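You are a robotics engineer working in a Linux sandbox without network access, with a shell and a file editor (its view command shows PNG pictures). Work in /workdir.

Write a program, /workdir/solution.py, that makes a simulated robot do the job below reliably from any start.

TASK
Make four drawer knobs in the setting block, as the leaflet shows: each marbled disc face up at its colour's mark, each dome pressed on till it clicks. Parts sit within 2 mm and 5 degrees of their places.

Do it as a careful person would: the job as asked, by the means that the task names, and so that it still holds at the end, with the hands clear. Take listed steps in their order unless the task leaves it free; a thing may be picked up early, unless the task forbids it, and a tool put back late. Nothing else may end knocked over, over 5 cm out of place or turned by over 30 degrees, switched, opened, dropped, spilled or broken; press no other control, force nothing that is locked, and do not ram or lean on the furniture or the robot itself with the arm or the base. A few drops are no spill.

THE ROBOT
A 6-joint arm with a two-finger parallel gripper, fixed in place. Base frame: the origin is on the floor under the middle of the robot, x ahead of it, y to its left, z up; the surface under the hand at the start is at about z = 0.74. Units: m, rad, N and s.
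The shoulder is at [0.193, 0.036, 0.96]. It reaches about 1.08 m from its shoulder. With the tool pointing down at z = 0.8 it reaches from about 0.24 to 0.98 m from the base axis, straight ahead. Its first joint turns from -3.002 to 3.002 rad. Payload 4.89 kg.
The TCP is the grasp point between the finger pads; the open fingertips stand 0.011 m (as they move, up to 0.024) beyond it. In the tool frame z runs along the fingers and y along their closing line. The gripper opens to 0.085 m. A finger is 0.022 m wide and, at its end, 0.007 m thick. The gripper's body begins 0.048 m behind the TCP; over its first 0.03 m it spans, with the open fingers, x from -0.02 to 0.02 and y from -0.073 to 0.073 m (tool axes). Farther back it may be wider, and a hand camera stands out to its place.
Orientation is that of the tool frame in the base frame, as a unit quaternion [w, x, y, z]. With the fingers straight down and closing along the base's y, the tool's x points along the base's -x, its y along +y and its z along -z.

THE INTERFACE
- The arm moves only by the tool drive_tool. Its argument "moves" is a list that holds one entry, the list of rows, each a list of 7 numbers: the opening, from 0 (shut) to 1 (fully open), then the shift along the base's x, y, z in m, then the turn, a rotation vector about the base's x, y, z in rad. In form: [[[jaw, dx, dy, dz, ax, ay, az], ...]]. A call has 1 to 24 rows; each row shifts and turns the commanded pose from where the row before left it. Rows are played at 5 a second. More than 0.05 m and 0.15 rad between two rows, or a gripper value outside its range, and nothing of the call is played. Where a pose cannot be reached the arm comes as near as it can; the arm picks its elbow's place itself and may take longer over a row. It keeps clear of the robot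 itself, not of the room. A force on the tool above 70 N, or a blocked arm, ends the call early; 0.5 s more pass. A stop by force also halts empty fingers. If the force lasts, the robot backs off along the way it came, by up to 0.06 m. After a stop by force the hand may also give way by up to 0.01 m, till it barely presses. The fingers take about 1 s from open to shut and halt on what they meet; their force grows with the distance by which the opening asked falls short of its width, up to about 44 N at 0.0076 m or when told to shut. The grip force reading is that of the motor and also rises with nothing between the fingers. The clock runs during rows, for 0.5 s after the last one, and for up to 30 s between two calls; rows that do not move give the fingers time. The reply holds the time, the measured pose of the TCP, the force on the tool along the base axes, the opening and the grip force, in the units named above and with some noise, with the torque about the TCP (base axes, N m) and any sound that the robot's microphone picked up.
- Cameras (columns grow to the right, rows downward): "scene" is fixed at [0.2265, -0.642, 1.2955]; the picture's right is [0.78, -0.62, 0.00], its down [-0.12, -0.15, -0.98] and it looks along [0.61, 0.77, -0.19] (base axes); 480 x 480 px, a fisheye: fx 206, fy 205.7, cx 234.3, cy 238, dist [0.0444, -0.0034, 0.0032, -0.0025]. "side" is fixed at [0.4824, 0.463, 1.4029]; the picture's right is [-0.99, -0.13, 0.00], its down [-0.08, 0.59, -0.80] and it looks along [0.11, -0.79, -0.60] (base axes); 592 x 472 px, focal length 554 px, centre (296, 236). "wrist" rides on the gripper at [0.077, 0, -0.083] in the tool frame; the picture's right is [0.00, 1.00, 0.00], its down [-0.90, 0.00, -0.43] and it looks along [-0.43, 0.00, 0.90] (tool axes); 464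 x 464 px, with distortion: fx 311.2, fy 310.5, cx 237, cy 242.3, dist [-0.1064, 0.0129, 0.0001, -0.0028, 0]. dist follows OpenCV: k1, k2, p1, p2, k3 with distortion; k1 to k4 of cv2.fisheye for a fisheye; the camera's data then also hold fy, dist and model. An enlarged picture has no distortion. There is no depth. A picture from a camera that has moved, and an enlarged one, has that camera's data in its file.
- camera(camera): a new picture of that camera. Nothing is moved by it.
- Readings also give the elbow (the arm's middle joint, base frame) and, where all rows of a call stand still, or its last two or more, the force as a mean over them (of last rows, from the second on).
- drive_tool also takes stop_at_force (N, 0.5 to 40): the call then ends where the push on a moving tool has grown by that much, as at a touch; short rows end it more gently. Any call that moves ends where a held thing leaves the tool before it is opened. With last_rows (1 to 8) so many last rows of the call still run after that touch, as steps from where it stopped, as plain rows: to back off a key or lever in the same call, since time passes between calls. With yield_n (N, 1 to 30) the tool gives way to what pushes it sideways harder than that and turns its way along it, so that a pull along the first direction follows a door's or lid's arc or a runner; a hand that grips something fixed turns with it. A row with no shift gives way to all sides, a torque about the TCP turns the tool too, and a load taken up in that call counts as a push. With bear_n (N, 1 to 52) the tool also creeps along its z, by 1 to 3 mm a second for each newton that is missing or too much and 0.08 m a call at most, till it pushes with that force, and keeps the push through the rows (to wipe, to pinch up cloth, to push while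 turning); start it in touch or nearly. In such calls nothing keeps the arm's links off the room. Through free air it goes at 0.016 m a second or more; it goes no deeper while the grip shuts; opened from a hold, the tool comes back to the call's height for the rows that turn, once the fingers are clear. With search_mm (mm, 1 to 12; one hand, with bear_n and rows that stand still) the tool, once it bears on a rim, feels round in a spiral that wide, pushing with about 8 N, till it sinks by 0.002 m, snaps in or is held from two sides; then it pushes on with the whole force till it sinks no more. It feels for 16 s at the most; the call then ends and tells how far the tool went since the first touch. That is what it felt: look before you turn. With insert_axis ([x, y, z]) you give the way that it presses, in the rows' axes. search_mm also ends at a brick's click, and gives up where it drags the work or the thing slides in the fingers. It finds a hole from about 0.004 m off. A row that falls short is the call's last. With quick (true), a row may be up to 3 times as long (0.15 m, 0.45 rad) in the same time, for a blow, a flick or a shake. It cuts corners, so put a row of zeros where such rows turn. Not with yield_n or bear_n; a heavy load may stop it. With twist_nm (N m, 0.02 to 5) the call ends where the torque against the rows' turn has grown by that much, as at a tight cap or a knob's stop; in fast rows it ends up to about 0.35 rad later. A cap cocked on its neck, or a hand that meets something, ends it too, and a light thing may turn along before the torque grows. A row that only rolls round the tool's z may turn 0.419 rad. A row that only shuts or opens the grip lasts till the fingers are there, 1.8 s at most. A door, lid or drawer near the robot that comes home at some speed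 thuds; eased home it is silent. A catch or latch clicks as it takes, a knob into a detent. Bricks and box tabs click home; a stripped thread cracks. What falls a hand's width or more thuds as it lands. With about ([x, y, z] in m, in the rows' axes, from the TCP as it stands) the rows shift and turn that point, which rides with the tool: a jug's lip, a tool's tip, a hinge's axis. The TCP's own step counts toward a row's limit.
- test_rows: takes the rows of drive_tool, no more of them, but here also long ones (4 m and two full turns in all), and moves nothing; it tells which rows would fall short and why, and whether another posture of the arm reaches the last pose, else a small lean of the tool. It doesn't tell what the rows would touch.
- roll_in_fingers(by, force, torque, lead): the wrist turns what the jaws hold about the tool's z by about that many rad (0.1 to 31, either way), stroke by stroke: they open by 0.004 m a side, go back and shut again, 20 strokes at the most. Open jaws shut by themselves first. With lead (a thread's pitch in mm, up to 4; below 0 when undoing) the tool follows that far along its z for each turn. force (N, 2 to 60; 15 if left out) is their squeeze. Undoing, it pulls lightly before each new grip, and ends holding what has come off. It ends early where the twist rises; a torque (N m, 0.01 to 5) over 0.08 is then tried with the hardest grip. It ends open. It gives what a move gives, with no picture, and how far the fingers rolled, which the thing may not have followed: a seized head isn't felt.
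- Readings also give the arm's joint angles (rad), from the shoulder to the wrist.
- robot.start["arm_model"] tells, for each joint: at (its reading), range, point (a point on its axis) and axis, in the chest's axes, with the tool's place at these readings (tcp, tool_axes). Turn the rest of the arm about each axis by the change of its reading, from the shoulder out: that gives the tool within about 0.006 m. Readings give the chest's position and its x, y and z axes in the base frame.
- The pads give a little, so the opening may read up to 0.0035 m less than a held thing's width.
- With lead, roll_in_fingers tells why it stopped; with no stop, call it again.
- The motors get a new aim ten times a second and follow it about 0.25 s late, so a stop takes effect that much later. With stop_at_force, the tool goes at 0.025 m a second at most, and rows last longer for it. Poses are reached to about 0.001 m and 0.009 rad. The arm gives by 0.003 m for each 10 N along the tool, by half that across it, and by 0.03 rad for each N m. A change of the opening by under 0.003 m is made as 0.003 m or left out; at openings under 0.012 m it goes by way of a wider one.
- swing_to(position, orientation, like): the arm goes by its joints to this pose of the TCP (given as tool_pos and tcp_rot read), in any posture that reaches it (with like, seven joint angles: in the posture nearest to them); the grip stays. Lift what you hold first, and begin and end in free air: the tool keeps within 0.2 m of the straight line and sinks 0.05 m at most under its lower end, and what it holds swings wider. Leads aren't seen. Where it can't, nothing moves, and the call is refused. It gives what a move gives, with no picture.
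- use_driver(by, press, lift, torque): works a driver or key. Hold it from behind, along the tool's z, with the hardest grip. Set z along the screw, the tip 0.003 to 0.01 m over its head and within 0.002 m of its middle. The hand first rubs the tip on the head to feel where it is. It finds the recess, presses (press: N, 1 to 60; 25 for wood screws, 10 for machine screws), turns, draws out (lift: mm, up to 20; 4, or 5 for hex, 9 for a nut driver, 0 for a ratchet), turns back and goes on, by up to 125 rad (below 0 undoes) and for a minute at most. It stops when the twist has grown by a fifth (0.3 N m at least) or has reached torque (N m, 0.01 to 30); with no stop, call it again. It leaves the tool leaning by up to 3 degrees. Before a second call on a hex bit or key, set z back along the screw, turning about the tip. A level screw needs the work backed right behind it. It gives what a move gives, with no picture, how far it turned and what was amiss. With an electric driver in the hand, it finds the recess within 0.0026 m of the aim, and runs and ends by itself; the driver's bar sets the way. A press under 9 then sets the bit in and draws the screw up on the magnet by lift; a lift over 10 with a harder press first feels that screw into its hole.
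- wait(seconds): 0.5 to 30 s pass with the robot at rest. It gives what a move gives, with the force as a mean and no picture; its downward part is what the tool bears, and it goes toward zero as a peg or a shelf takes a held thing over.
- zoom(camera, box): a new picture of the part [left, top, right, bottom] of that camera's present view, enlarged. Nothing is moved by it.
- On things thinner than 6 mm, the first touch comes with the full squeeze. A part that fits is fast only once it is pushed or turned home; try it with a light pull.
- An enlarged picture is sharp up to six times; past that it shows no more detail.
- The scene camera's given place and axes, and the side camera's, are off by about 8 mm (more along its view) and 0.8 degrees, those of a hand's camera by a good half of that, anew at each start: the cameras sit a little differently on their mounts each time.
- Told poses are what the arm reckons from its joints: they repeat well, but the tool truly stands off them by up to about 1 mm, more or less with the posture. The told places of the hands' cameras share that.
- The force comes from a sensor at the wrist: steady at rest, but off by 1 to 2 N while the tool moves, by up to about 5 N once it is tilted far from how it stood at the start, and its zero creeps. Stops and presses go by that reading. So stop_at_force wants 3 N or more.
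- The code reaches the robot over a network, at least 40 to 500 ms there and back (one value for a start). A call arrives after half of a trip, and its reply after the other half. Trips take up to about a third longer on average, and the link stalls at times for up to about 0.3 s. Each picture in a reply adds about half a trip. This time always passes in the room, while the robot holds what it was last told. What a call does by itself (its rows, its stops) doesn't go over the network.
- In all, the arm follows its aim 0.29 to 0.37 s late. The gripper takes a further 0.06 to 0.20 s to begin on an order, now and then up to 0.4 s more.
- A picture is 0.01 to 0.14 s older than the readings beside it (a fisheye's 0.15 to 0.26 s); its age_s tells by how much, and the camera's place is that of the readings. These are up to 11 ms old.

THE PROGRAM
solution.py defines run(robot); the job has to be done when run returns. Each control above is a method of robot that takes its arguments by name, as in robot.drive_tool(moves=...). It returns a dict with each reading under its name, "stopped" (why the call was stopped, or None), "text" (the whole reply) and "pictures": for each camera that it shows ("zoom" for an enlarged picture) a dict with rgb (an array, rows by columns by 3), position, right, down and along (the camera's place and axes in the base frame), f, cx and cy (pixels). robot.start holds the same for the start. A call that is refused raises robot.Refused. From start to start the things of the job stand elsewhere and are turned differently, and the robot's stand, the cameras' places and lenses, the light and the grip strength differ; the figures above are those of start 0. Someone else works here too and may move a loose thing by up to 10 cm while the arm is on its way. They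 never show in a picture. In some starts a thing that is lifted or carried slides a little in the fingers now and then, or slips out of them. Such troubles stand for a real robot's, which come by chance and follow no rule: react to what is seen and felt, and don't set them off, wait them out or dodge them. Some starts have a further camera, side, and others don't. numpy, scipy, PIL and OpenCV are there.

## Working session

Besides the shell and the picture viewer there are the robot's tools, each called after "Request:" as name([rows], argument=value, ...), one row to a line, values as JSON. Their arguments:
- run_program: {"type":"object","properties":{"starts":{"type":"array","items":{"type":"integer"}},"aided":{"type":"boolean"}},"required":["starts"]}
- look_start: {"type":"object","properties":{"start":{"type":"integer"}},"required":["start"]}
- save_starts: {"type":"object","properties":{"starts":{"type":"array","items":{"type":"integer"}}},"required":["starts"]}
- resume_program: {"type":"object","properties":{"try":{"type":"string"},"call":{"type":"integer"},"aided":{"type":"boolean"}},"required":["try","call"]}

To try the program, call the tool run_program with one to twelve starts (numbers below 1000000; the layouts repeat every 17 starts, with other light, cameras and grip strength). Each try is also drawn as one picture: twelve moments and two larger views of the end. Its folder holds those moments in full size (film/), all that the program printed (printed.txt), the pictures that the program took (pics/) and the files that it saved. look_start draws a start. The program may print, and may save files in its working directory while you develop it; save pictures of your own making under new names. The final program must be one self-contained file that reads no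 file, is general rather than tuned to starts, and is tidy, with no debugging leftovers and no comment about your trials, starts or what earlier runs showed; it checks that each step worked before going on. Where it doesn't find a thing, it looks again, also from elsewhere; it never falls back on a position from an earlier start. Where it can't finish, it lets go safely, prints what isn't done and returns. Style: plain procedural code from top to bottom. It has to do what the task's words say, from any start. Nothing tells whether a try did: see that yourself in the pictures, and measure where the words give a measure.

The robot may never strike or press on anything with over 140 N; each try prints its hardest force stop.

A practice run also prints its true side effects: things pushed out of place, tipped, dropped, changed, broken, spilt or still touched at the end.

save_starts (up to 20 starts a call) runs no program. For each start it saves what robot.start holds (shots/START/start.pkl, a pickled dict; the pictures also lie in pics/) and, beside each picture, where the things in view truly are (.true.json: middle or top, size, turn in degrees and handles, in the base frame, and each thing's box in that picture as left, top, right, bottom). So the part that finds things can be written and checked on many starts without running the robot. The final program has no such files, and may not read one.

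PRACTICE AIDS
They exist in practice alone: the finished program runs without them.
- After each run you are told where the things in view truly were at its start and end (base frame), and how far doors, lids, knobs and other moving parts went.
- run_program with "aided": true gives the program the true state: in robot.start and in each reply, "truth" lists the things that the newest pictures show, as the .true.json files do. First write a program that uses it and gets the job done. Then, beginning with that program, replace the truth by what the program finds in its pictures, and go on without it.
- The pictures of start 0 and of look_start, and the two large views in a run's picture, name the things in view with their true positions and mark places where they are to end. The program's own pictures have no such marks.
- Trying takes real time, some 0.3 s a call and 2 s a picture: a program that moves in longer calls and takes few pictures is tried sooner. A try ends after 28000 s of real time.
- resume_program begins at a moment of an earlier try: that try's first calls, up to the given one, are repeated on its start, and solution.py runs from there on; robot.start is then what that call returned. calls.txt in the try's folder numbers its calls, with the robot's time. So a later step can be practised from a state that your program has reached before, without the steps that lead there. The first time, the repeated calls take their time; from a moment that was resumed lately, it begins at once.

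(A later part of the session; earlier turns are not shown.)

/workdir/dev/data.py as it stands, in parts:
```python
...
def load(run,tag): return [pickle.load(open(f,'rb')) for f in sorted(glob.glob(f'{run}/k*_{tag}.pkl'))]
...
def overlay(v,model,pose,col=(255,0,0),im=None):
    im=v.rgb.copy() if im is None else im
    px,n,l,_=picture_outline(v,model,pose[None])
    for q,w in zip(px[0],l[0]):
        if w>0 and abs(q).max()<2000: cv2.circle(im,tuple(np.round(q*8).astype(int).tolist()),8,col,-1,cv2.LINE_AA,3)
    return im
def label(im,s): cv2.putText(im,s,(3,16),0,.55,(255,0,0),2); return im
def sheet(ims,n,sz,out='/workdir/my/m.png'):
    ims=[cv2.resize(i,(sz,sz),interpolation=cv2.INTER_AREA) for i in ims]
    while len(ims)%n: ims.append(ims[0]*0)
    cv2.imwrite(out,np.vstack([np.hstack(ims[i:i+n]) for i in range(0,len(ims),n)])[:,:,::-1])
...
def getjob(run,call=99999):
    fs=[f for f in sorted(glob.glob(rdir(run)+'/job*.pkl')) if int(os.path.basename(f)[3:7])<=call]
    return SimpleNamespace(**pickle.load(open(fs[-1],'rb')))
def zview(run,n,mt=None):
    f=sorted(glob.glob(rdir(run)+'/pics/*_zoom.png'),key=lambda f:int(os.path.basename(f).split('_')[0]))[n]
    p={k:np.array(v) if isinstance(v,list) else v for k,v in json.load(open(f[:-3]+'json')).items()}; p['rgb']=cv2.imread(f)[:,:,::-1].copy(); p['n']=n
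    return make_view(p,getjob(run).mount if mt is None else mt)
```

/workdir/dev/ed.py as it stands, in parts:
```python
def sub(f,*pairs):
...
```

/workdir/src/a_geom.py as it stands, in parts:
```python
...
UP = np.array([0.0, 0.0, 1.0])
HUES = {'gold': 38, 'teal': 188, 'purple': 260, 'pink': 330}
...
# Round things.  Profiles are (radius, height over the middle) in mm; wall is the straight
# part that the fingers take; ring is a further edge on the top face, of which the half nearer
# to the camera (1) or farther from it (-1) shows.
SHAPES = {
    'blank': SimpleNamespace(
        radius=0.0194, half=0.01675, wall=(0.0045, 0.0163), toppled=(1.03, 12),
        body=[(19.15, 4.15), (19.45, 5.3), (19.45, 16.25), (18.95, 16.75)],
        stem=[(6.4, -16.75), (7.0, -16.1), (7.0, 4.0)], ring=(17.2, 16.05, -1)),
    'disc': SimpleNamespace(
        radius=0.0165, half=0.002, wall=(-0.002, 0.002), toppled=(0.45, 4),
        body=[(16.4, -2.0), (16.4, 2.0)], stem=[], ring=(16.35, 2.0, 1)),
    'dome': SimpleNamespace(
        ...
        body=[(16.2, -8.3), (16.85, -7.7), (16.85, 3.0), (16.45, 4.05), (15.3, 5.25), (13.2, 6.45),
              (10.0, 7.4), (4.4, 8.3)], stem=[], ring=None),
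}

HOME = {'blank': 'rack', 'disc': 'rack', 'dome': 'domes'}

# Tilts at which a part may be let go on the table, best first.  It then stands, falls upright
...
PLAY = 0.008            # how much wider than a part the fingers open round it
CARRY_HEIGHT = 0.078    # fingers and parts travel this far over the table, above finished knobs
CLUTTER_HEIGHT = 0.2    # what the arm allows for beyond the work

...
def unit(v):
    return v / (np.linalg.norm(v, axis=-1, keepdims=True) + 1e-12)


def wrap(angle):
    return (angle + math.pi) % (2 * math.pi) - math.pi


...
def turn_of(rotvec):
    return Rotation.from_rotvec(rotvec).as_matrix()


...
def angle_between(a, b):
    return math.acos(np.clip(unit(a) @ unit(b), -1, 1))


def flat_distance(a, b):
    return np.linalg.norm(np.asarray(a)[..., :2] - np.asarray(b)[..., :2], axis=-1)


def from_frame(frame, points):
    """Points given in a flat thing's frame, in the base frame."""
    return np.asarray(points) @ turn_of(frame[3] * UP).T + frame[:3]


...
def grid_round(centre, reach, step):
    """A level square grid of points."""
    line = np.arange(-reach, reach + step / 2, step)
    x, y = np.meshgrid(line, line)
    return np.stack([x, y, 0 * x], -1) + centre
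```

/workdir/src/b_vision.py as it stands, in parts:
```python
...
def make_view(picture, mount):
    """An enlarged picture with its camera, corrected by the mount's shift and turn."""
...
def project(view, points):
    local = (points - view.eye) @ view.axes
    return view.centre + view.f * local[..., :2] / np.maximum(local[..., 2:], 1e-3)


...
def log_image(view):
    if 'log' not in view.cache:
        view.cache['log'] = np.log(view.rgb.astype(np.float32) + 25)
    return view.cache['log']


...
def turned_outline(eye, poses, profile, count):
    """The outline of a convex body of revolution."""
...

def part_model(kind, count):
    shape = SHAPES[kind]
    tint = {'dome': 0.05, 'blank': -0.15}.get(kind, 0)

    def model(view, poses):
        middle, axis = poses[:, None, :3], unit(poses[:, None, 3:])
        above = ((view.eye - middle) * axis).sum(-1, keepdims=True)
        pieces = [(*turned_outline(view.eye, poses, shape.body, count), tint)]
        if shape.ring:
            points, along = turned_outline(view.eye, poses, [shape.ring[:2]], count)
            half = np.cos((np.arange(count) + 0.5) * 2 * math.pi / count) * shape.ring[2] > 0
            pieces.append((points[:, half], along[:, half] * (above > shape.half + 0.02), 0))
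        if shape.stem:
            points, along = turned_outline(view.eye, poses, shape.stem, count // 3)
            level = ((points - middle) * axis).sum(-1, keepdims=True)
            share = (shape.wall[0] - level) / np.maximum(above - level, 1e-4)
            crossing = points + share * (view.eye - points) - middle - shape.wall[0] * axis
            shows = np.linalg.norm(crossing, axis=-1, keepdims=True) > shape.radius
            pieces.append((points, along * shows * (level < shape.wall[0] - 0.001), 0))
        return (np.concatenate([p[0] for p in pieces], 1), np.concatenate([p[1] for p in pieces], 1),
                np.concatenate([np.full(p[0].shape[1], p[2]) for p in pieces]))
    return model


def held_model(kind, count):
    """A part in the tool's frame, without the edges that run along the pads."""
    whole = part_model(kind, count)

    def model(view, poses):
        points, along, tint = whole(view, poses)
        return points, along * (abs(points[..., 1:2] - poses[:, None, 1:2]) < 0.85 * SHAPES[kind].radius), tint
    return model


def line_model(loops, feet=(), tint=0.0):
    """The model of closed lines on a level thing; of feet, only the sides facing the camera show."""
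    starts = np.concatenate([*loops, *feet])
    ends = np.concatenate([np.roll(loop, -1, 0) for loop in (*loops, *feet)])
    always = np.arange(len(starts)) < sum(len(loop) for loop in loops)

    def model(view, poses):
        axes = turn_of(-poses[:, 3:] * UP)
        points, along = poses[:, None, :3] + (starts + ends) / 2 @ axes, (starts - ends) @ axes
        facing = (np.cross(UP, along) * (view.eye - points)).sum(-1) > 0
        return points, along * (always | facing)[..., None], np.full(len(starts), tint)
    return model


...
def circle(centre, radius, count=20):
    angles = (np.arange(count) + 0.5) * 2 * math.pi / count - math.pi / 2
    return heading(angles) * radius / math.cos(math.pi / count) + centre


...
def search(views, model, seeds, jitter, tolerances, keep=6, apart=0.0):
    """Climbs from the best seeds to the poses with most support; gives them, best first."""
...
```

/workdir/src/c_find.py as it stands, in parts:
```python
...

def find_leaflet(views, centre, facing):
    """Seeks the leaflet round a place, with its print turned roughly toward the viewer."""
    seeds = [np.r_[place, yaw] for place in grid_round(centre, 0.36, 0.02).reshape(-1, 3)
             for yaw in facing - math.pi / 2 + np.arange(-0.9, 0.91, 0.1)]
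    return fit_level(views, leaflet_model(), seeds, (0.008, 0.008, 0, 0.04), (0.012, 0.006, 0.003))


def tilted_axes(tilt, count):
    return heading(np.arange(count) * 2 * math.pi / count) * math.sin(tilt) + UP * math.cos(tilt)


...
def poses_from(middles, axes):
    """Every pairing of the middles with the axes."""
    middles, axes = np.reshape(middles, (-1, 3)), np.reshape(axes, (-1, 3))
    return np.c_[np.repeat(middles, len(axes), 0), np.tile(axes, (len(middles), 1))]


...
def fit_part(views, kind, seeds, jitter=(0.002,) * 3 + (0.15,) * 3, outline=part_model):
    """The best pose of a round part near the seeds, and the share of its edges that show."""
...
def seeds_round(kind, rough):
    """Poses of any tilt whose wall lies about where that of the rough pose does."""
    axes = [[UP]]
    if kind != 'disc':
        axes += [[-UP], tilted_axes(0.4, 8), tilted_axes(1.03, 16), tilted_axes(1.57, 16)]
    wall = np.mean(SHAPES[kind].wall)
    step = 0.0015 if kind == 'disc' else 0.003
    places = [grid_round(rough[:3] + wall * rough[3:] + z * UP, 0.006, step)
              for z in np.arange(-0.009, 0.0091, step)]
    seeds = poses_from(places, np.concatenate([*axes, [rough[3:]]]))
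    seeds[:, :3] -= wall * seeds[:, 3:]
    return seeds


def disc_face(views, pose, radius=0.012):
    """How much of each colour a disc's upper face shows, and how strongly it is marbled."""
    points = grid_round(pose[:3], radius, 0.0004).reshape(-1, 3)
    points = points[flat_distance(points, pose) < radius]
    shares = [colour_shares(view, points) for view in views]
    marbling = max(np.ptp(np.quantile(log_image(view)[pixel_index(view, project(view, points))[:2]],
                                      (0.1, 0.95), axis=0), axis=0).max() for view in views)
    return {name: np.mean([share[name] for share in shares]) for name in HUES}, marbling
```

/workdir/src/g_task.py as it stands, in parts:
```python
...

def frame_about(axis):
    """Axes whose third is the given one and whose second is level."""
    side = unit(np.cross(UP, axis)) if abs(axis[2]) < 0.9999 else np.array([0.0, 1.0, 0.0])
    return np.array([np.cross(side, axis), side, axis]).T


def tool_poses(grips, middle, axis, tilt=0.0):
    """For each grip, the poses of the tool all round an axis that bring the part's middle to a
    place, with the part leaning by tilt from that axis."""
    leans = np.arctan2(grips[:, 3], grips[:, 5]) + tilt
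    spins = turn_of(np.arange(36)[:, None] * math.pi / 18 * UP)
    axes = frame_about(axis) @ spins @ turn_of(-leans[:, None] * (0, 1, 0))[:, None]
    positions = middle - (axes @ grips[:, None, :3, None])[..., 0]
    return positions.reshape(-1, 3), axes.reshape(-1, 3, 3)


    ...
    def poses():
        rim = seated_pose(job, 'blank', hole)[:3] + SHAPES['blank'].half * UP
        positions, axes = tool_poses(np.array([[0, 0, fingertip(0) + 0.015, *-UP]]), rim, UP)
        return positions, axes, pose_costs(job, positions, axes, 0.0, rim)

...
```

View /workdir/my/m.png

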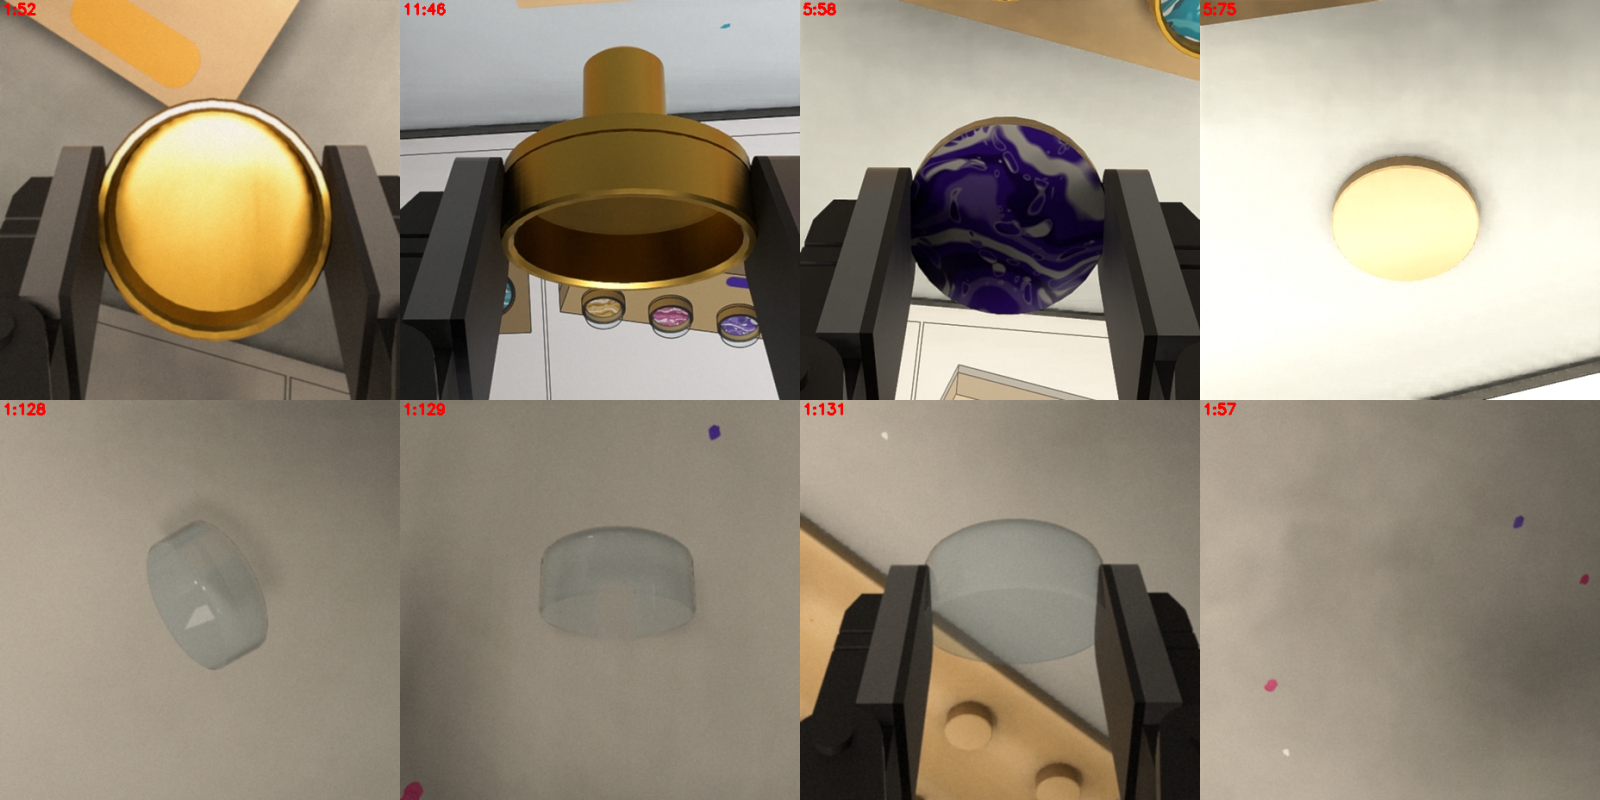

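Request:
resume_program(try="010_start16", call=412, aided=true)

```text
start 16: the program ran to its end; ended at 610 s after 3 calls; force stops 0; side effects: none; picture: runs/011_start16/film.png
truly, at the start (base frame, m): knob setting block middle [0.559, 0.204, 0.756], turned -16.0 degrees; brass knob blank middle [0.607, 0.579, 0.766], turned -89.0 degrees; teal marbled disc middle [0.533, 0.455, 0.76], turned -89.0 degrees; brass knob blank middle [0.608, 0.517, 0.766], turned -89.0 degrees; purple marbled disc middle [0.531, 0.571, 0.76], turned -39.0 degrees; brass knob blank middle [0.636, 0.455, 0.766], turned 109.0 degrees; pink marbled disc middle [0.534, 0.397, 0.76], turned 11.0 degrees; brass knob blank middle [0.61, 0.391, 0.766], turned -89.0 degrees; gold marbled disc middle [0.532, 0.513, 0.76], turned 61.0 degrees; clear dome middle [0.429, 0.019, 0.748], turned -150.0 degrees; clear dome middle [0.394, -0.101, 0.748], turned 88.0 degrees; clear dome middle [0.583, 0.0, 0.763], turned 3.0 degrees; clear dome middle [0.542, -0.087, 0.757], turned 94.0 degrees; blanks board middle [0.57, 0.485, 0.75], turned -89.0 degrees
truly, at the end (base frame, m): knob setting block middle [0.559, 0.204, 0.756], turned -16.0 degrees; brass knob blank middle [0.472, 0.238, 0.775], turned -119.0 degrees; teal marbled disc middle [0.471, 0.238, 0.784], turned -112.0 degrees; brass knob blank middle [0.651, 0.186, 0.775], turned -100.0 degrees; purple marbled disc middle [0.532, 0.221, 0.784], turned -69.0 degrees; brass knob blank middle [0.531, 0.221, 0.775], turned 89.0 degrees; pink marbled disc middle [0.591, 0.204, 0.784], turned -7.0 degrees; brass knob blank middle [0.591, 0.204, 0.775], turned -98.0 degrees; gold marbled disc middle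 [0.651, 0.186, 0.784], turned 45.0 degrees; clear dome middle [0.429, 0.019, 0.748], turned -150.0 degrees; clear dome middle [0.394, -0.101, 0.748], turned 88.0 degrees; clear dome middle [0.583, 0.0, 0.763], turned 3.0 degrees; clear dome middle [0.542, -0.087, 0.757], turned 94.0 degrees; dome board middle [0.534, -0.069, 0.749], turned -106.0 degrees
{'text': "time: 607.9\ntool_pos: [0.3565, 0.0477, 0.8375]\ntcp_rot: [0.111, 0.202, 0.973, -0.024]\ncontact_force: [0.4, -0.1, -0.2]\nmoment: [-0.03, 0.02, 0.01]\nfinger_gap: 0.0852\ngripper_force: 0.1\njoint angles: [-0.274, -0.246, 0.0, 2.779, 2.759, 1.604, 0.131]\nelbow: [-0.0379, 0.035, 1.372]\nout of reach, approached as far as the arm can: row 4 (row 4: the arm would meet the robot's body; short by 0.007 m and 0.105 rad)\njoints allow a turn about the tool's z of: [2.793, -3.142]\nchest position: [-0.0002, 0.0, 0.96]\nchest axes: [[1.0, 0.0, 0.0], [0.0, 1.0, 0.0], [0.0, 0.0, 1.0]]"}
time: 609.0
tool_pos: [0.3566, 0.0478, 0.8375]
tcp_rot: [0.111, 0.202, 0.973, -0.024]
contact_force: [0.3, 0.0, -0.1]
mean force: [0.32, -0.07, -0.38]
moment: [-0.04, 0.0, 0.01]
finger_gap: 0.0852
gripper_force: 0.1
joint angles: [-0.274, -0.246, 0.0, 2.779, 2.758, 1.604, 0.131]
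elbow: [-0.0379, 0.035, 1.372]
joints allow a turn about the tool's z of: [2.793, -3.142]
chest position: [-0.0002, 0.0, 0.96]
chest axes: [[1.0, 0.0, 0.0], [0.0, 1.0, 0.0], [0.0, 0.0, 1.0]]
every row is in reach
time: 610.1
tool_pos: [0.3566, 0.0477, 0.8527]
tcp_rot: [0.111, 0.202, 0.973, -0.024]
contact_force: [-0.3, -0.1, -0.9]
moment: [-0.02, -0.1, 0.01]
finger_gap: 0.0852
gripper_force: 0.0
joint angles: [-0.274, -0.323, 0.0, 2.754, 2.658, 1.604, 0.131]
elbow: [-0.068, 0.043, 1.3632]
joints allow a turn about the tool's z of: [2.793, -3.142]
chest position: [-0.0002, 0.0, 0.96]
chest axes: [[1.0, 0.0, 0.0], [0.0, 1.0, 0.0], [0.0, 0.0, 1.0]]
```

```bash
cd /workdir && cat > dev/sets.py <<'EOF'
exec(open('/workdir/dev/data.py').read())
import re
def _pose(s):
    m=re.search(r'(\[[-\d., ]+\]) tilt ([\d.]+) dir (-?\d+)',s); t,d=np.radians([float(m.group(2)),float(m.group(3))])
    return np.r_[np.array(eval(m.group(1)))/1000,math.sin(t)*math.cos(d),math.sin(t)*math.sin(d),math.cos(t)]
def held_set(pattern):
    """(name, view in tool frame, kind, planned grip, line)"""
    for f in sorted(glob.glob('/workdir/runs/%s/log.txt'%pattern)):
        run=os.path.dirname(f); L=open(f).read().split('\n'); job=getjob(run)
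        for i,l in enumerate(L):
            if ' reach_for [' in l: plan=_pose(l.split('grip')[1])
            if 'look_at_grip' in l:
                m=re.search(r'fit_part \[(\d+)\] (\w+)',L[i-1]); v=zview(run,int(m.group(1)),job.mount)
                raw=make_view(v.picture,np.zeros(6)); axes=raw.axes@job.camera_axes.T; pos=raw.eye-axes@job.camera_place
                v.eye,v.axes=(v.eye-pos)@axes,axes.T@v.axes; v.tool=axes
                yield run.split('start')[1]+':'+m.group(1),v,m.group(2),plan,l
def dome_set(pattern):
    """(name, views, both twins, true tilt, errors)"""
    for f in sorted(glob.glob('/workdir/runs/%s/log.txt'%pattern)):
        run=os.path.dirname(f); L=open(f).read().split('\n'); job=getjob(run)
        for a,b in zip(L,L[1:]):
            ma,mb=[re.search(r'fit_part (\[\d+, .*?\]) dome (.*) TRUTH err (\[.*?\]) tilt (\d+)',x) for x in (a,b)]
            if ma and mb and ma.group(1)==mb.group(1):
                e=[np.linalg.norm(eval(m.group(3))) for m in (ma,mb)]
                if min(e)<4: yield run.split('start')[1]+':'+ma.group(1),[zview(run,n,job.mount) for n in eval(ma.group(1))],[_pose(m.group(2)) for m in (ma,mb)],int(ma.group(4)),e
EOF
cat > /tmp/t.py <<'EOF'
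exec(open('/workdir/dev/sets.py').read())
def ringstep(v,p):
    above=(v.eye-p[:3])@p[3:]
    if above>-0.05: return None
    pts,al=turned_outline(v.eye,p[None],[(16.4,-8.1)],72); pts=pts[0]
    sel=np.cos((np.arange(72)+.5)*2*math.pi/72)>0.35
    px=project(v,pts[sel]); c=project(v,p[:3]-0.0081*p[3:]); t=np.gradient(project(v,pts),axis=0)[sel]; n=unit(t[:,::-1]*(-1,1)); n*=np.sign(((c-px)*n).sum(1))[:,None]
    sc=v.f/np.linalg.norm(v.eye-p[:3])/1000
    offs=np.arange(-2.5,2.51,.25)*sc
    im=cv2.GaussianBlur(log_image(v).mean(2),(0,0),1.0)
    prof=cv2.remap(im,(px[:,None]+offs[:,None]*n[:,None]).astype(np.float32),None,cv2.INTER_LINEAR)
    d=np.median(prof[:,3:]-prof[:,:-3],0)
    return int(1000*np.ptp(d))
for name,V,P,t,e in dome_set('010_start*'):
    tl=[np.degrees(angle_between(p[3:],UP)) for p in P]
    k=int(np.argmin(e)) if 80<t<100 else int(np.argmin([abs(x-t) for x in tl]))
    print(name,t,'true',[ringstep(v,P[k]) for v in V],'false',[ringstep(v,P[1-k]) for v in V])
EOF
python /tmp/t.py | sed 's/None/-/g; s/, /,/g'
```

```text
0:[84,85,86] 0 true [-,-,-] false [24,15,17]
0:[93,94,95] 24 true [-,-,-] false [22,21,27]
0:[102,103,104] 0 true [-,-,-] false [26,19,30]
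0:[111,112,113] 0 true [-,-,-] false [25,14,17]
1:[111,112,113] 0 true [-,-,-] false [22,19,27]
1:[120,121,122] 180 true [18,34,65] false [-,-,-]
1:[126,127,128] 90 true [-,-,-] false [12,23,13]
1:[132,133,134] 180 true [46,33,41] false [-,-,-]
1:[139,140,141] 90 true [-,-,-] false [10,21,10]
1:[145,146,147] 180 true [45,37,38] false [-,-,-]
1:[151,152,153] 90 true [-,-,-] false [14,19,12]
1:[156,157,158] 90 true [-,-,-] false [12,20,8]
1:[162,163,164] 180 true [51,35,39] false [-,-,-]
1:[168,169,170] 90 true [-,-,-] false [11,25,14]
1:[174,175,176] 180 true [44,40,35] false [-,-,-]
1:[180,181,182] 90 true [-,-,-] false [13,23,4]
1:[188,189,190] 0 true [-,-,-] false [21,18,16]
1:[197,198,199] 31 true [-,-,-] false [18,-,23]
1:[205,206,207] 0 true [-,-,-] false [19,16,21]
1:[214,215,216] 0 true [-,-,-] false [23,18,17]
11:[82,83,84] 24 true [-,-,-] false [15,23,17]
11:[91,92,93] 0 true [-,-,-] false [25,18,16]
11:[100,101,102] 0 true [-,-,-] false [17,18,35]
11:[106,107,108] 26 true [-,-,-] false [12,-,20]
11:[112,113,114] 25 true [-,-,-] false [24,18,20]
11:[121,122,123] 23 true [-,-,-] false [14,21,24]
16:[93,94,95] 21 true [-,-,-] false [22,29,21]
16:[105,106,107] 0 true [-,-,-] false [22,13,19]
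16:[126,127,128] 0 true [-,-,-] false [68,87,40]
16:[131,132,133] 0 true [-,-,-] false [152,101,37]
16:[136,137,138] 0 true [-,-,-] false [142,108,24]
16:[141,142,143] 0 true [-,-,-] false [155,98,24]
16:[146,147,148] 0 true [-,-,-] false [44,86,46]
16:[151,152,153] 0 true [-,-,-] false [42,90,40]
16:[156,157,158] 0 true [-,-,-] false [198,100,30]
16:[161,162,163] 0 true [-,-,-] false [57,96,25]
16:[166,167,168] 0 true [-,-,-] false [24,71,40]
16:[171,172,173] 0 true [-,-,-] false [216,127,30]
16:[176,177,178] 0 true [-,-,-] false [137,101,29]
16:[181,182,183] 0 true [-,-,-] false [48,105,36]
```

```bash
cd /workdir && cat > /tmp/t.py <<'EOF'
exec(open('/workdir/dev/sets.py').read())
ims=[]
for n in (132,133,134,188,189,190,139,140,141,111,112,113):
    v=zview('010_start1',n); c=v.rgb[110:354,110:354].astype(np.float32); c=cv2.GaussianBlur(c,(0,0),.7)
    lo,hi=np.quantile(c,(.005,.99),axis=(0,1)); ims.append(label(np.clip((c-lo)/(hi-lo).max()*255,0,255).astype(np.uint8),str(n)))
sheet(ims,6,260)
EOF
python /tmp/t.py
```

```text
(no output)
```

View /workdir/my/m.png

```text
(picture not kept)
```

```bash
cd /workdir && cat > /tmp/t.py <<'EOF'
exec(open('/workdir/dev/sets.py').read())
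S=[s for s in held_set('010_start*')]
def variant(rings,mask):
    def outline(kind,count):
        sh=SHAPES[kind]; old=sh.ring
        base=part_model(kind,count)
        def model(view,poses):
            if kind=='blank': sh.ring=None
            P,A,T=base(view,poses); sh.ring=old
            P,A,T=[P],[A],[T]
            middle,axis=poses[:,None,:3],unit(poses[:,None,3:]); above=((view.eye-middle)*axis).sum(-1,keepdims=True)
            for r,h,half in (rings if kind=='blank' else []):
                p,a=turned_outline(view.eye,poses,[(r,h)],count)
                sel=np.cos((np.arange(count)+.5)*2*math.pi/count)*half>=0
                share=(sh.half-h/1000)/np.maximum(above-h/1000,1e-4)
                cr=np.linalg.norm(p+share*(view.eye-p)-middle-sh.half*axis,axis=-1,keepdims=True)
                a=a*(cr<r/1000+1e-5)*(above>sh.half+.02)
                P.append(p[:,sel]);A.append(a[:,sel]);T.append(np.zeros(sel.sum()))
            P,A,T=np.concatenate(P,1),np.concatenate(A,1),np.concatenate(T)
            return P,A*(abs(P[...,1:2]-poses[:,None,1:2])<mask*sh.radius),T
        return model
    return outline
import sys
for label_,rings,mask in (('old',[(17.2,16.05,0)],.85),('nomask',[(17.2,16.05,0)],2),('floor',[(17.2,16.05,0),(17.15,7.75,0)],2),('floor+top',[(17.2,16.05,0),(17.15,7.75,0),(17.9,16.75,1)],2),('floor+top.95',[(17.2,16.05,0),(17.15,7.75,0),(17.9,16.75,1)],.95)):
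    out=[]
    for name,v,kind,plan,l in S:
        if kind!='blank' or name in ('1:54','1:56','3:19','3:21'): continue
        middles=grid_round(0*UP,.009,.0015)[...,[0,2,1]]+plan[:3]
        axes=turn_of(np.arange(-3,4)[:,None]*(0,.15,0))@plan[3:]
        p,s=fit_part([v],kind,poses_from(middles,axes),(.001,.0005,.001,.05,0,.05),variant(rings,mask))
        d=(p-plan)[:3]*1000; a=np.degrees(wrap(math.atan2(p[3],p[5])-math.atan2(plan[3],plan[5])))
        out.append((name,d[0],d[2],a,s))
    o=np.array([x[1:] for x in out]); print(label_,'median',np.median(o,0),'mad',np.median(abs(o-np.median(o,0)),0))
    print('   ',' '.join('%s(%.1f,%.1f,%.0f,%.2f)'%x for x in out if abs(x[2])>1.6 or abs(x[3])>3))
EOF
python /tmp/t.py
```

```text
old median [-1.69  1.65  1.65  0.96] mad [0.98 0.84 0.56 0.01]
    0:26(-2.0,2.5,2,0.96) 0:34(0.4,4.4,0,0.98) 0:42(-2.0,2.0,1,0.97) 1:26(-2.0,1.6,2,0.95) 1:52(-4.2,4.7,4,0.93) 1:59(-2.5,5.1,16,0.77) 1:75(-1.7,2.8,2,0.96) 16:32(-1.7,1.7,2,0.96) 3:17(-1.9,1.8,2,0.95) 3:39(-2.7,2.1,1,0.94) 3:47(-2.4,2.2,2,0.96) 3:63(-2.9,2.0,2,0.95) 5:18(-2.3,2.3,2,0.96) 5:26(-2.1,2.2,2,0.96) 5:34(-1.7,2.5,2,0.96) 5:42(-1.7,1.6,2,0.96)
nomask median [-0.78  1.    1.86  0.93] mad [0.99 0.77 1.15 0.02]
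    0:26(-1.6,2.0,3,0.94) 0:34(-1.0,6.0,3,0.94) 1:52(-2.3,5.2,17,0.89) 1:59(-1.8,4.6,18,0.70) 11:41(-6.6,13.5,-18,0.59) 3:17(-1.8,1.6,2,0.92) 3:23(-1.9,1.7,2,0.94) 3:39(-2.5,1.9,2,0.91) 3:47(-1.9,1.8,2,0.92) 5:18(-2.1,2.1,2,0.93)
floor median [-1.11  1.06  2.63  0.84] mad [0.54 0.35 0.46 0.02]
    0:26(-1.5,2.0,3,0.86) 0:34(-0.9,5.9,3,0.90) 1:26(-1.3,0.9,3,0.82) 1:34(-1.8,1.8,2,0.78) 11:33(-0.5,2.0,3,0.82) 11:41(-3.1,5.3,-21,0.55) 16:24(-0.1,0.9,3,0.86) 16:48(-0.9,1.0,3,0.86) 3:39(-2.2,1.6,2,0.80) 3:47(-1.5,1.4,3,0.79) 3:63(-1.9,1.1,3,0.84) 5:18(-1.8,1.8,3,0.83) 5:26(-1.4,1.6,3,0.82) 5:34(-1.0,1.9,3,0.88)
floor+top median [0.04 0.02 0.24 0.84] mad [0.35 0.23 0.17 0.02]
    0:34(0.4,4.5,0,0.90) 11:41(-3.8,6.7,-22,0.56)
floor+top.95 median [ 0.13 -0.03  0.32  0.86] mad [0.34 0.39 0.22 0.02]
    0:34(0.4,4.5,0,0.92) 11:41(-4.0,6.8,-22,0.63)
```

```bash
cd /workdir
cat > /tmp/t.py <<'EOF'
exec(open('/workdir/dev/data.py').read())
ims=[]
for s in (1,2,3,4,6,7,9,12,15,16):
    st=pickle.load(open(f'/workdir/shots/{s}/start.pkl','rb')); p=st['pictures']['scene']
    sh=np.add(st['chest position'],st['arm_model']['point'][0])
    G=grid_round(np.r_[sh[:2]+(.25,-.25),.74],.8,.005)[::-1]
    loc=(G-p['position'])@np.array([p['right'],p['down'],p['along']]).T
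    K=np.array([[p['f'],0,p['cx']],[0,p.get('fy',p['f']),p['cy']],[0,0,1.]])
    if len(p.get('dist',[]))==4: px=cv2.fisheye.projectPoints(loc.reshape(1,-1,3),np.zeros(3),np.zeros(3),K,np.array(p['dist']))[0]
    else: px=cv2.projectPoints(loc.reshape(-1,3),np.zeros(3),np.zeros(3),K,np.array(p.get('dist',[0]*5),float))[0]
    im=cv2.remap(p['rgb'],px.reshape(*G.shape[:2],2).astype(np.float32),None,cv2.INTER_LINEAR)*(loc[...,2:]>0).astype(np.uint8)
    for r in (3,40,80): cv2.circle(im,(110,110),r,(0,255,0),1)
    ims.append(label(im,str(s)))
sheet(ims,5,320)
EOF
python /tmp/t.py
```

```text
(no output)
```

View /workdir/my/m.png

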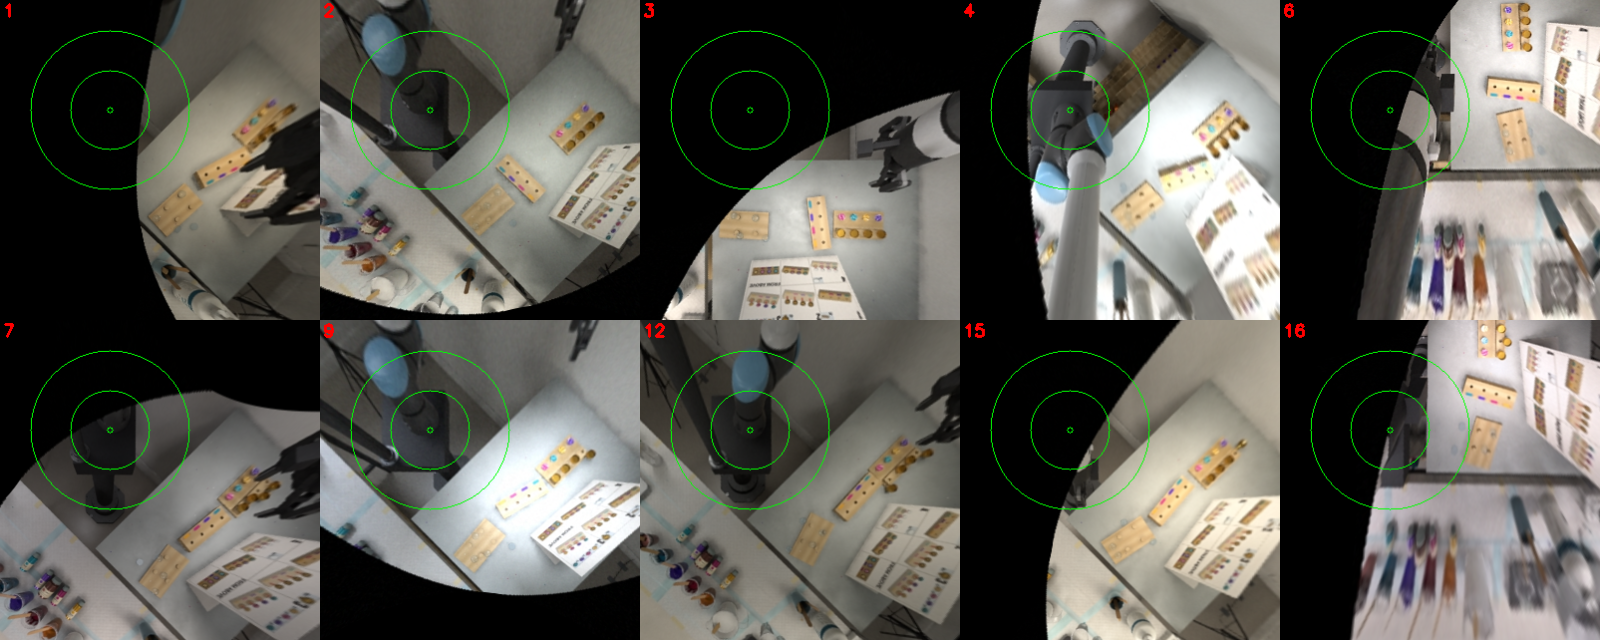

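```bash
cd /workdir && cat dev/ed.py && cp -r src /tmp/src_010 && cat > /tmp/e1.py <<'EOF'
exec(open('/workdir/dev/ed.py').read())
sub('a',
("""ring is a further edge on the top face, of which the half nearer
# to the camera (1) or farther from it (-1) shows.""","""rings are further edges seen from above, with the half of each
# that shows well: the one nearer to the camera (1), the farther one (-1) or both (0)."""),
("ring=(17.2, 16.05, -1)),","rings=[(17.2, 16.05, -1)]),"),
("ring=(16.35, 2.0, 1)),","rings=[(16.35, 2.0, 1)]),"),
("ring=None),","rings=[]),"),
("""
HOME = {""","""CUP_RINGS = [(17.9, 16.75, 1), (17.2, 16.05, 0), (17.15, 7.75, 0)]

HOME = {"""),
("CARRY_HEIGHT = 0.078    # fingers and parts travel this far over the table, above finished knobs\n",
"""TRAVEL_HEIGHT = 0.078   # the empty fingers travel this far over the table, above finished knobs
LOOSE_HEIGHT = 0.04     # a carried part keeps over this height, which no part on the table reaches
LANE = 0.075            # parts are carried along the block this far from its row of holes
"""))
sub('b',
("""def part_model(kind, count):
    shape""","""def part_model(kind, count, rings=None):
    shape"""),
(("        if shape.ring:\n","        return (np.concatenate([p[0]"),
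"""
        def off_axis(points, height):
            level = ((points - middle) * axis).sum(-1, keepdims=True)
            crossing = points + (view.eye - points) * (height - level) / np.maximum(above - level, 1e-4)
            return np.linalg.norm(crossing - middle - height * axis, axis=-1, keepdims=True)

        for radius, height, side in rings or shape.rings:
            points, along = turned_outline(view.eye, poses, [(radius, height)], count)
            half = np.cos((np.arange(count) + 0.5) * 2 * math.pi / count) * side >= 0
            shows = (off_axis(points[:, half], shape.half) < radius / 999) & (above > shape.half + 0.02)
            pieces.append((points[:, half], along[:, half] * shows, 0))
        if shape.stem:
            points, along = turned_outline(view.eye, poses, shape.stem, count // 3)
            under = ((points - middle) * axis).sum(-1, keepdims=True) < shape.wall[0] - 0.001
            pieces.append((points, along * under * (off_axis(points, shape.wall[0]) > shape.radius), 0))
"""),
(("def held_model(kind, count):","def line_model("),
'''def held_model(kind, count):
    """A part in the tool's frame, without the edges that run along the pads."""
    whole = part_model(kind, count, CUP_RINGS if kind == 'blank' else None)
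    width = SHAPES[kind].radius * (0.95 if kind == 'blank' else 0.85)

    def model(view, poses):
        points, along, tint = whole(view, poses)
        return points, along * (abs(points[..., 1:2] - poses[:, None, 1:2]) < width), tint
    return model


def near_side_model(kind, count):
    """The side of a blank that shows past a part held over it."""
    whole = part_model(kind, count, CUP_RINGS[:1])

    def model(view, poses):
        points, along, tint = whole(view, poses)
        near = (points - poses[:, None, :3]) @ unit(np.cross(UP, view.axes[:, 0]))
        return points, along * (near[..., None] > -0.002), tint
    return model


'''))
sub('c',
(("    axes = [[UP]]\n    if kind != 'disc':","    wall = np.mean"),
"""    axes = [[UP], tilted_axes(0.4, 8), tilted_axes(1.03, 16)]
    if kind != 'disc':
        axes += [[-UP], tilted_axes(1.57, 16)]
"""),
("    step = 0.0015 if kind == 'disc' else 0.003\n","    step = 0.002 if kind == 'disc' else 0.003\n"),
(("def disc_face(views","    shares = [colour"),
'''def face_of(views, pose, radius=0.012):
    """How much of each colour a round face shows, and how strongly it is marbled."""
    points = grid_round(0 * UP, radius, 0.0004).reshape(-1, 3)
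    points = pose[:3] + points[flat_distance(points, UP) < radius] @ frame_about(pose[3:]).T
'''),
("""    return {name: np.mean([share[name] for share in shares]) for name in HUES}, marbling
""",'''    return {name: np.mean([share[name] for share in shares]) for name in HUES}, marbling


def facing(view, pose):
    """The cosine between a part's axis and the way to the camera."""
    return unit(view.eye - pose[:3]) @ pose[3:]


def shows_bare_table(view, spot):
    """Tells whether a view has no edge longer than that of a speck."""
    smooth = cv2.GaussianBlur(log_image(view), (0, 0), 2)
    slope = np.hypot(*np.gradient(smooth, axis=(0, 1))).max(-1)
    stats = cv2.connectedComponentsWithStats((slope > 0.012).astype(np.uint8))[2]
    return stats[1:, 2:4].max(initial=0) * np.linalg.norm(spot - view.eye) / view.f < 0.014
'''),
("def find_leaflet(views, centre, facing):","def find_leaflet(views, centre, way):"),
("for yaw in facing - math.pi / 2","for yaw in way - math.pi / 2"))
sub('a',("def from_frame(frame, points):",'''def frame_about(axis):
    """Axes whose third is the given one and whose second is level."""
    side = unit(np.cross(UP, axis)) if abs(axis[2]) < 0.9999 else np.array([0.0, 1.0, 0.0])
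    return np.array([np.cross(side, axis), side, axis]).T


def from_frame(frame, points):'''))
sub('g',(("def frame_about(axis):","def tool_poses("),""))
EOF
python /tmp/e1.py && cat > /tmp/t.py <<'EOF'
exec(open('/workdir/dev/sets.py').read())
# near side fit vs full
D=[];B=[]
for f in sorted(glob.glob('/workdir/runs/010_start*/log.txt')):
    run=os.path.dirname(f); job=getjob(run)
    for l in open(f):
        m=re.search(r'fit_part \[(\d+)\] blank (.*) ([\d.]+) TRUTH',l)
        if m and 'hover -33' in l:
            v=zview(run,int(m.group(1)),job.mount); p=_pose(m.group(2))
            q,s=fit_part([v],'blank',poses_from(grid_round(p[:3]+(.0013,-.0012,0),.004,.001),UP),(.001,.001,0,0,0,0),near_side_model)
            t=unit(np.cross(UP,v.axes[:,0])); D.append(((q-p)[:3]@t*1000,(q-p)[:3]@v.axes[:,0]*1000,s,(v.eye-p[:3])@t))
        m=re.search(r'is_bare (\w+) (\[.*\])',l)
        if m:
            c=int(l.split()[0][1:]); n=sum('zoom' in x for x in open(run+'/calls.txt').readlines()[:c])-1
            B.append((m.group(1),shows_bare_table(zview(run,n,job.mount),np.array(eval(m.group(2)))/1000)))
D=np.array(D); print(len(D),D.mean(0),D.std(0),D.min(0),D.max(0)); print([(a[0],int(b)) for a,b in B])
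print([shows_bare_table(zview('010_start1',n),np.array([.63,.02,.74])) for n in (126,127,132,139,188)])
for kind in ('dome','disc'):
  out=[]
  for name,v,k,plan,l in held_set('010_start*'):
    if k!=kind: continue
    p,s=fit_part([v],k,plan[None],(.0007,.0005,0,0,0,0),held_model)
    middles=grid_round(0*UP,.009,.0015)[...,[0,2,1]]+plan[:3]
    axes=turn_of(np.arange(-3,4)[:,None]*(0,.15,0))@plan[3:]
    q,s2=fit_part([v],kind,poses_from(middles,axes),(.001,.0005,.001,.05,0,.05),held_model)
    out.append('%s(%.1f %.2f|%.0f,%.0f,%.0f %.2f)'%(name,(p-plan)[0]*1000,s,*(q-plan)[[0,2]]*1000,np.degrees(angle_between(q[3:],plan[3:])),s2))
  print(kind,' '.join(out))
EOF
python /tmp/t.py
```

```text
def sub(f,*pairs):
    f=f if '/' in f else __import__('glob').glob('/workdir/src/'+f+'_*.py')[0]
    s=open(f).read()
    for a,b in pairs:
        if isinstance(a,tuple): i=s.index(a[0]); j=s.index(a[1],i+1) if a[1] else len(s); s=s[:i]+b+s[j:]
        else:
            assert s.count(a)==1,(f,a,s.count(a)); s=s.replace(a,b)
    open(f,'w').write(s)
72 [0.06 0.03 0.95 0.05] [0.36 0.12 0.04 0.01] [-1.67 -0.3   0.79  0.04] [0.98 0.6  0.98 0.06]
[('T', 1), ('F', 1), ('T', 1), ('T', 1), ('T', 1), ('F', 1), ('T', 1), ('T', 1), ('T', 1), ('T', 1), ('T', 1), ('T', 1), ('T', 1), ('T', 1), ('T', 1), ('T', 0), ('T', 0), ('T', 1), ('T', 1), ('T', 1), ('T', 1), ('T', 1), ('T', 1), ('T', 1), ('F', 0), ('T', 1), ('F', 0), ('F', 0), ('T', 0), ('F', 0), ('F', 0), ('T', 0)]
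[np.False_, np.False_, np.False_, np.False_, np.False_]
dome 0:89(0.2 0.57|0,0,1 0.57) 0:98(0.2 0.95|0,-0,0 0.95) 0:107(0.5 0.81|0,-0,4 0.80) 0:116(0.4 0.71|1,-1,4 0.72) 1:116(1.4 0.86|2,-0,1 0.83) 1:125(0.2 0.75|1,-1,0 0.89) 1:131(0.4 0.83|-1,2,4 0.91) 1:138(-0.1 0.91|1,-1,0 0.94) 1:144(0.1 0.91|0,0,3 0.94) 1:150(-2.0 0.73|-1,-1,0 0.85) 1:161(-1.1 0.90|-2,2,3 0.91) 1:167(-1.2 0.78|-1,-1,0 0.86) 1:173(-1.3 0.91|-3,2,3 0.92) 1:179(0.1 0.85|1,-1,0 0.88) 1:185(-0.3 0.91|-0,-0,0 0.91) 1:193(0.9 0.90|1,-0,1 0.89) 1:202(0.9 0.92|1,-1,0 0.92) 1:210(0.2 0.93|1,-1,1 0.95) 1:219(1.0 0.89|1,-0,1 0.88) 11:87(-0.2 0.89|0,-1,1 0.88) 11:96(-0.0 0.89|0,-0,1 0.88) 11:117(0.7 0.85|1,0,0 0.85) 11:126(1.1 0.88|1,-0,2 0.92) 16:98(0.0 0.73|1,-1,1 0.84) 16:110(0.0 0.87|1,-1,0 0.92) 5:193(-0.7 0.77|-1,-1,1 0.78) 5:201(0.1 0.85|-1,-1,14 0.86) 5:207(0.3 0.85|0,0,1 0.84) 5:216(0.7 0.86|1,-0,1 0.89) 5:225(0.5 0.93|1,-0,1 0.92)
disc 0:50(-0.5 0.96|-4,4,4 0.81) 0:58(-0.3 0.93|-0,-0,1 0.94) 0:66(0.3 0.95|-4,4,5 0.87) 0:80(-0.4 0.96|0,-1,1 0.96) 1:83(-0.2 0.96|0,-1,1 0.96) 1:91(0.1 0.94|-6,9,11 0.77) 1:99(0.0 0.93|1,-1,1 0.95) 1:107(0.2 0.91|0,0,1 0.95) 11:54(-0.0 0.93|0,-0,1 0.97) 11:62(0.8 0.96|-5,9,12 0.76) 11:70(0.2 0.93|1,-1,1 0.94) 11:78(-0.1 0.94|0,-1,1 0.93) 16:56(0.4 0.96|-3,3,4 0.79) 16:64(0.4 0.97|-3,3,4 0.84) 16:72(0.5 0.93|1,-0,1 0.94) 16:86(1.0 0.92|-2,4,4 0.83) 3:76(0.6 0.92|1,-0,1 0.94) 3:84(0.3 0.88|0,0,1 0.94) 3:92(-0.7 0.95|-4,8,6 0.80) 5:50(-0.5 0.95|-0,-1,1 0.95) 5:58(-0.9 0.58|2,-0,13 0.94) 5:66(0.2 0.91|0,0,1 0.95) 5:79(-0.1 0.96|0,-0,1 0.96) 5:84(1.1 0.85|1,0,1 0.96) 5:89(-0.5 0.97|-4,3,3 0.91) 5:94(0.0 0.95|-0,0,1 0.97) 5:103(0.2 0.91|0,0,1 0.97) 5:108(0.3 0.86|0,1,0 0.95) 5:113(0.2 0.95|0,0,0 0.97) 5:174(1.3 0.46|4,0,27 0.83) 5:177(1.2 0.38|4,-0,29 0.85)
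```

```bash
cd /workdir && cat > /tmp/t.py <<'EOF'
exec(open('/workdir/dev/sets.py').read())
M=[];ims=[]
for f in sorted(glob.glob('/workdir/runs/010_start*/log.txt')):
    run=os.path.dirname(f); job=getjob(run)
    for l in open(f):
        m=re.search(r'fit_part \[(\d+)\] blank (.*) ([\d.]+) TRUTH',l)
        if m and 'hover -33' in l: M.append((run[-2:]+':'+m.group(1),zview(run,int(m.group(1)),job.mount),_pose(m.group(2))))
        m=re.search(r'is_bare (\w+) (\[.*\])',l)
        if m:
            c=int(l.split()[0][1:]); n=sum('zoom' in x for x in open(run+'/calls.txt').readlines()[:c])-1; v=zview(run,n,job.mount)
            if not shows_bare_table(v,np.array(eval(m.group(2)))/1000): ims.append(v.rgb)
ims=ims[:6]
def var(rings,sil):
    def outline(kind,count):
        whole=part_model(kind,count,rings)
        def model(view,poses):
            points,along,tint=whole(view,poses)
            near=(points-poses[:,None,:3])@unit(np.cross(UP,view.axes[:,0]))
            return points,along*(near[...,None]>-.002)*np.where(tint!=0,sil,1)[:,None],tint
        return model
    return outline
for rings,sil in (([(17.9,16.75,1)],1),([(17.9,16.75,1),(19.45,16.25,1)],1),([(17.9,16.75,1),(19.2,16.5,1)],1),([(17.55,16.4,1),(19.2,16.5,1)],1),([(17.2,16.05,1),(19.45,16.25,1)],1)):
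    D=[]
    for name,v,p in M:
        q,s=fit_part([v],'blank',poses_from(grid_round(p[:3]+(.0013,-.0012,0),.004,.001),UP),(.001,.001,0,0,0,0),var(rings,sil))
        t=unit(np.cross(UP,v.axes[:,0])); D.append(((q-p)[:3]@t*1000,(q-p)[:3]@v.axes[:,0]*1000,s))
        if len(rings)==1 and abs(D[-1][0])>.65 and len(ims)<12: ims.append(label(overlay(v,var(rings,sil)('blank',72),q,(255,0,0),overlay(v,part_model('blank',40),p,(0,0,255)))[60:404,60:404].copy(),name))
    D=np.array(D); print(rings,D.mean(0),D.std(0),D.min(0),D.max(0))
sheet(ims,6,260)
EOF
python /tmp/t.py
```

```text
[(17.9, 16.75, 1)] [0.06 0.03 0.95] [0.36 0.12 0.04] [-1.67 -0.3   0.79] [0.98 0.6  0.98]
[(17.9, 16.75, 1), (19.45, 16.25, 1)] [0.08 0.03 0.96] [0.29 0.12 0.04] [-1.11 -0.19  0.81] [0.98 0.62 0.98]
[(17.9, 16.75, 1), (19.2, 16.5, 1)] [0.07 0.02 0.96] [0.3  0.13 0.04] [-1.36 -0.38  0.78] [0.97 0.61 0.98]
[(17.55, 16.4, 1), (19.2, 16.5, 1)] [-0.42 -0.04  0.89] [0.94 0.17 0.08] [-2.81 -0.36  0.65] [1.05 0.36 0.97]
[(17.2, 16.05, 1), (19.45, 16.25, 1)] [-0.55  0.01  0.88] [1.01 0.16 0.09] [-2.79 -0.47  0.63] [1.   0.39 0.98]
```

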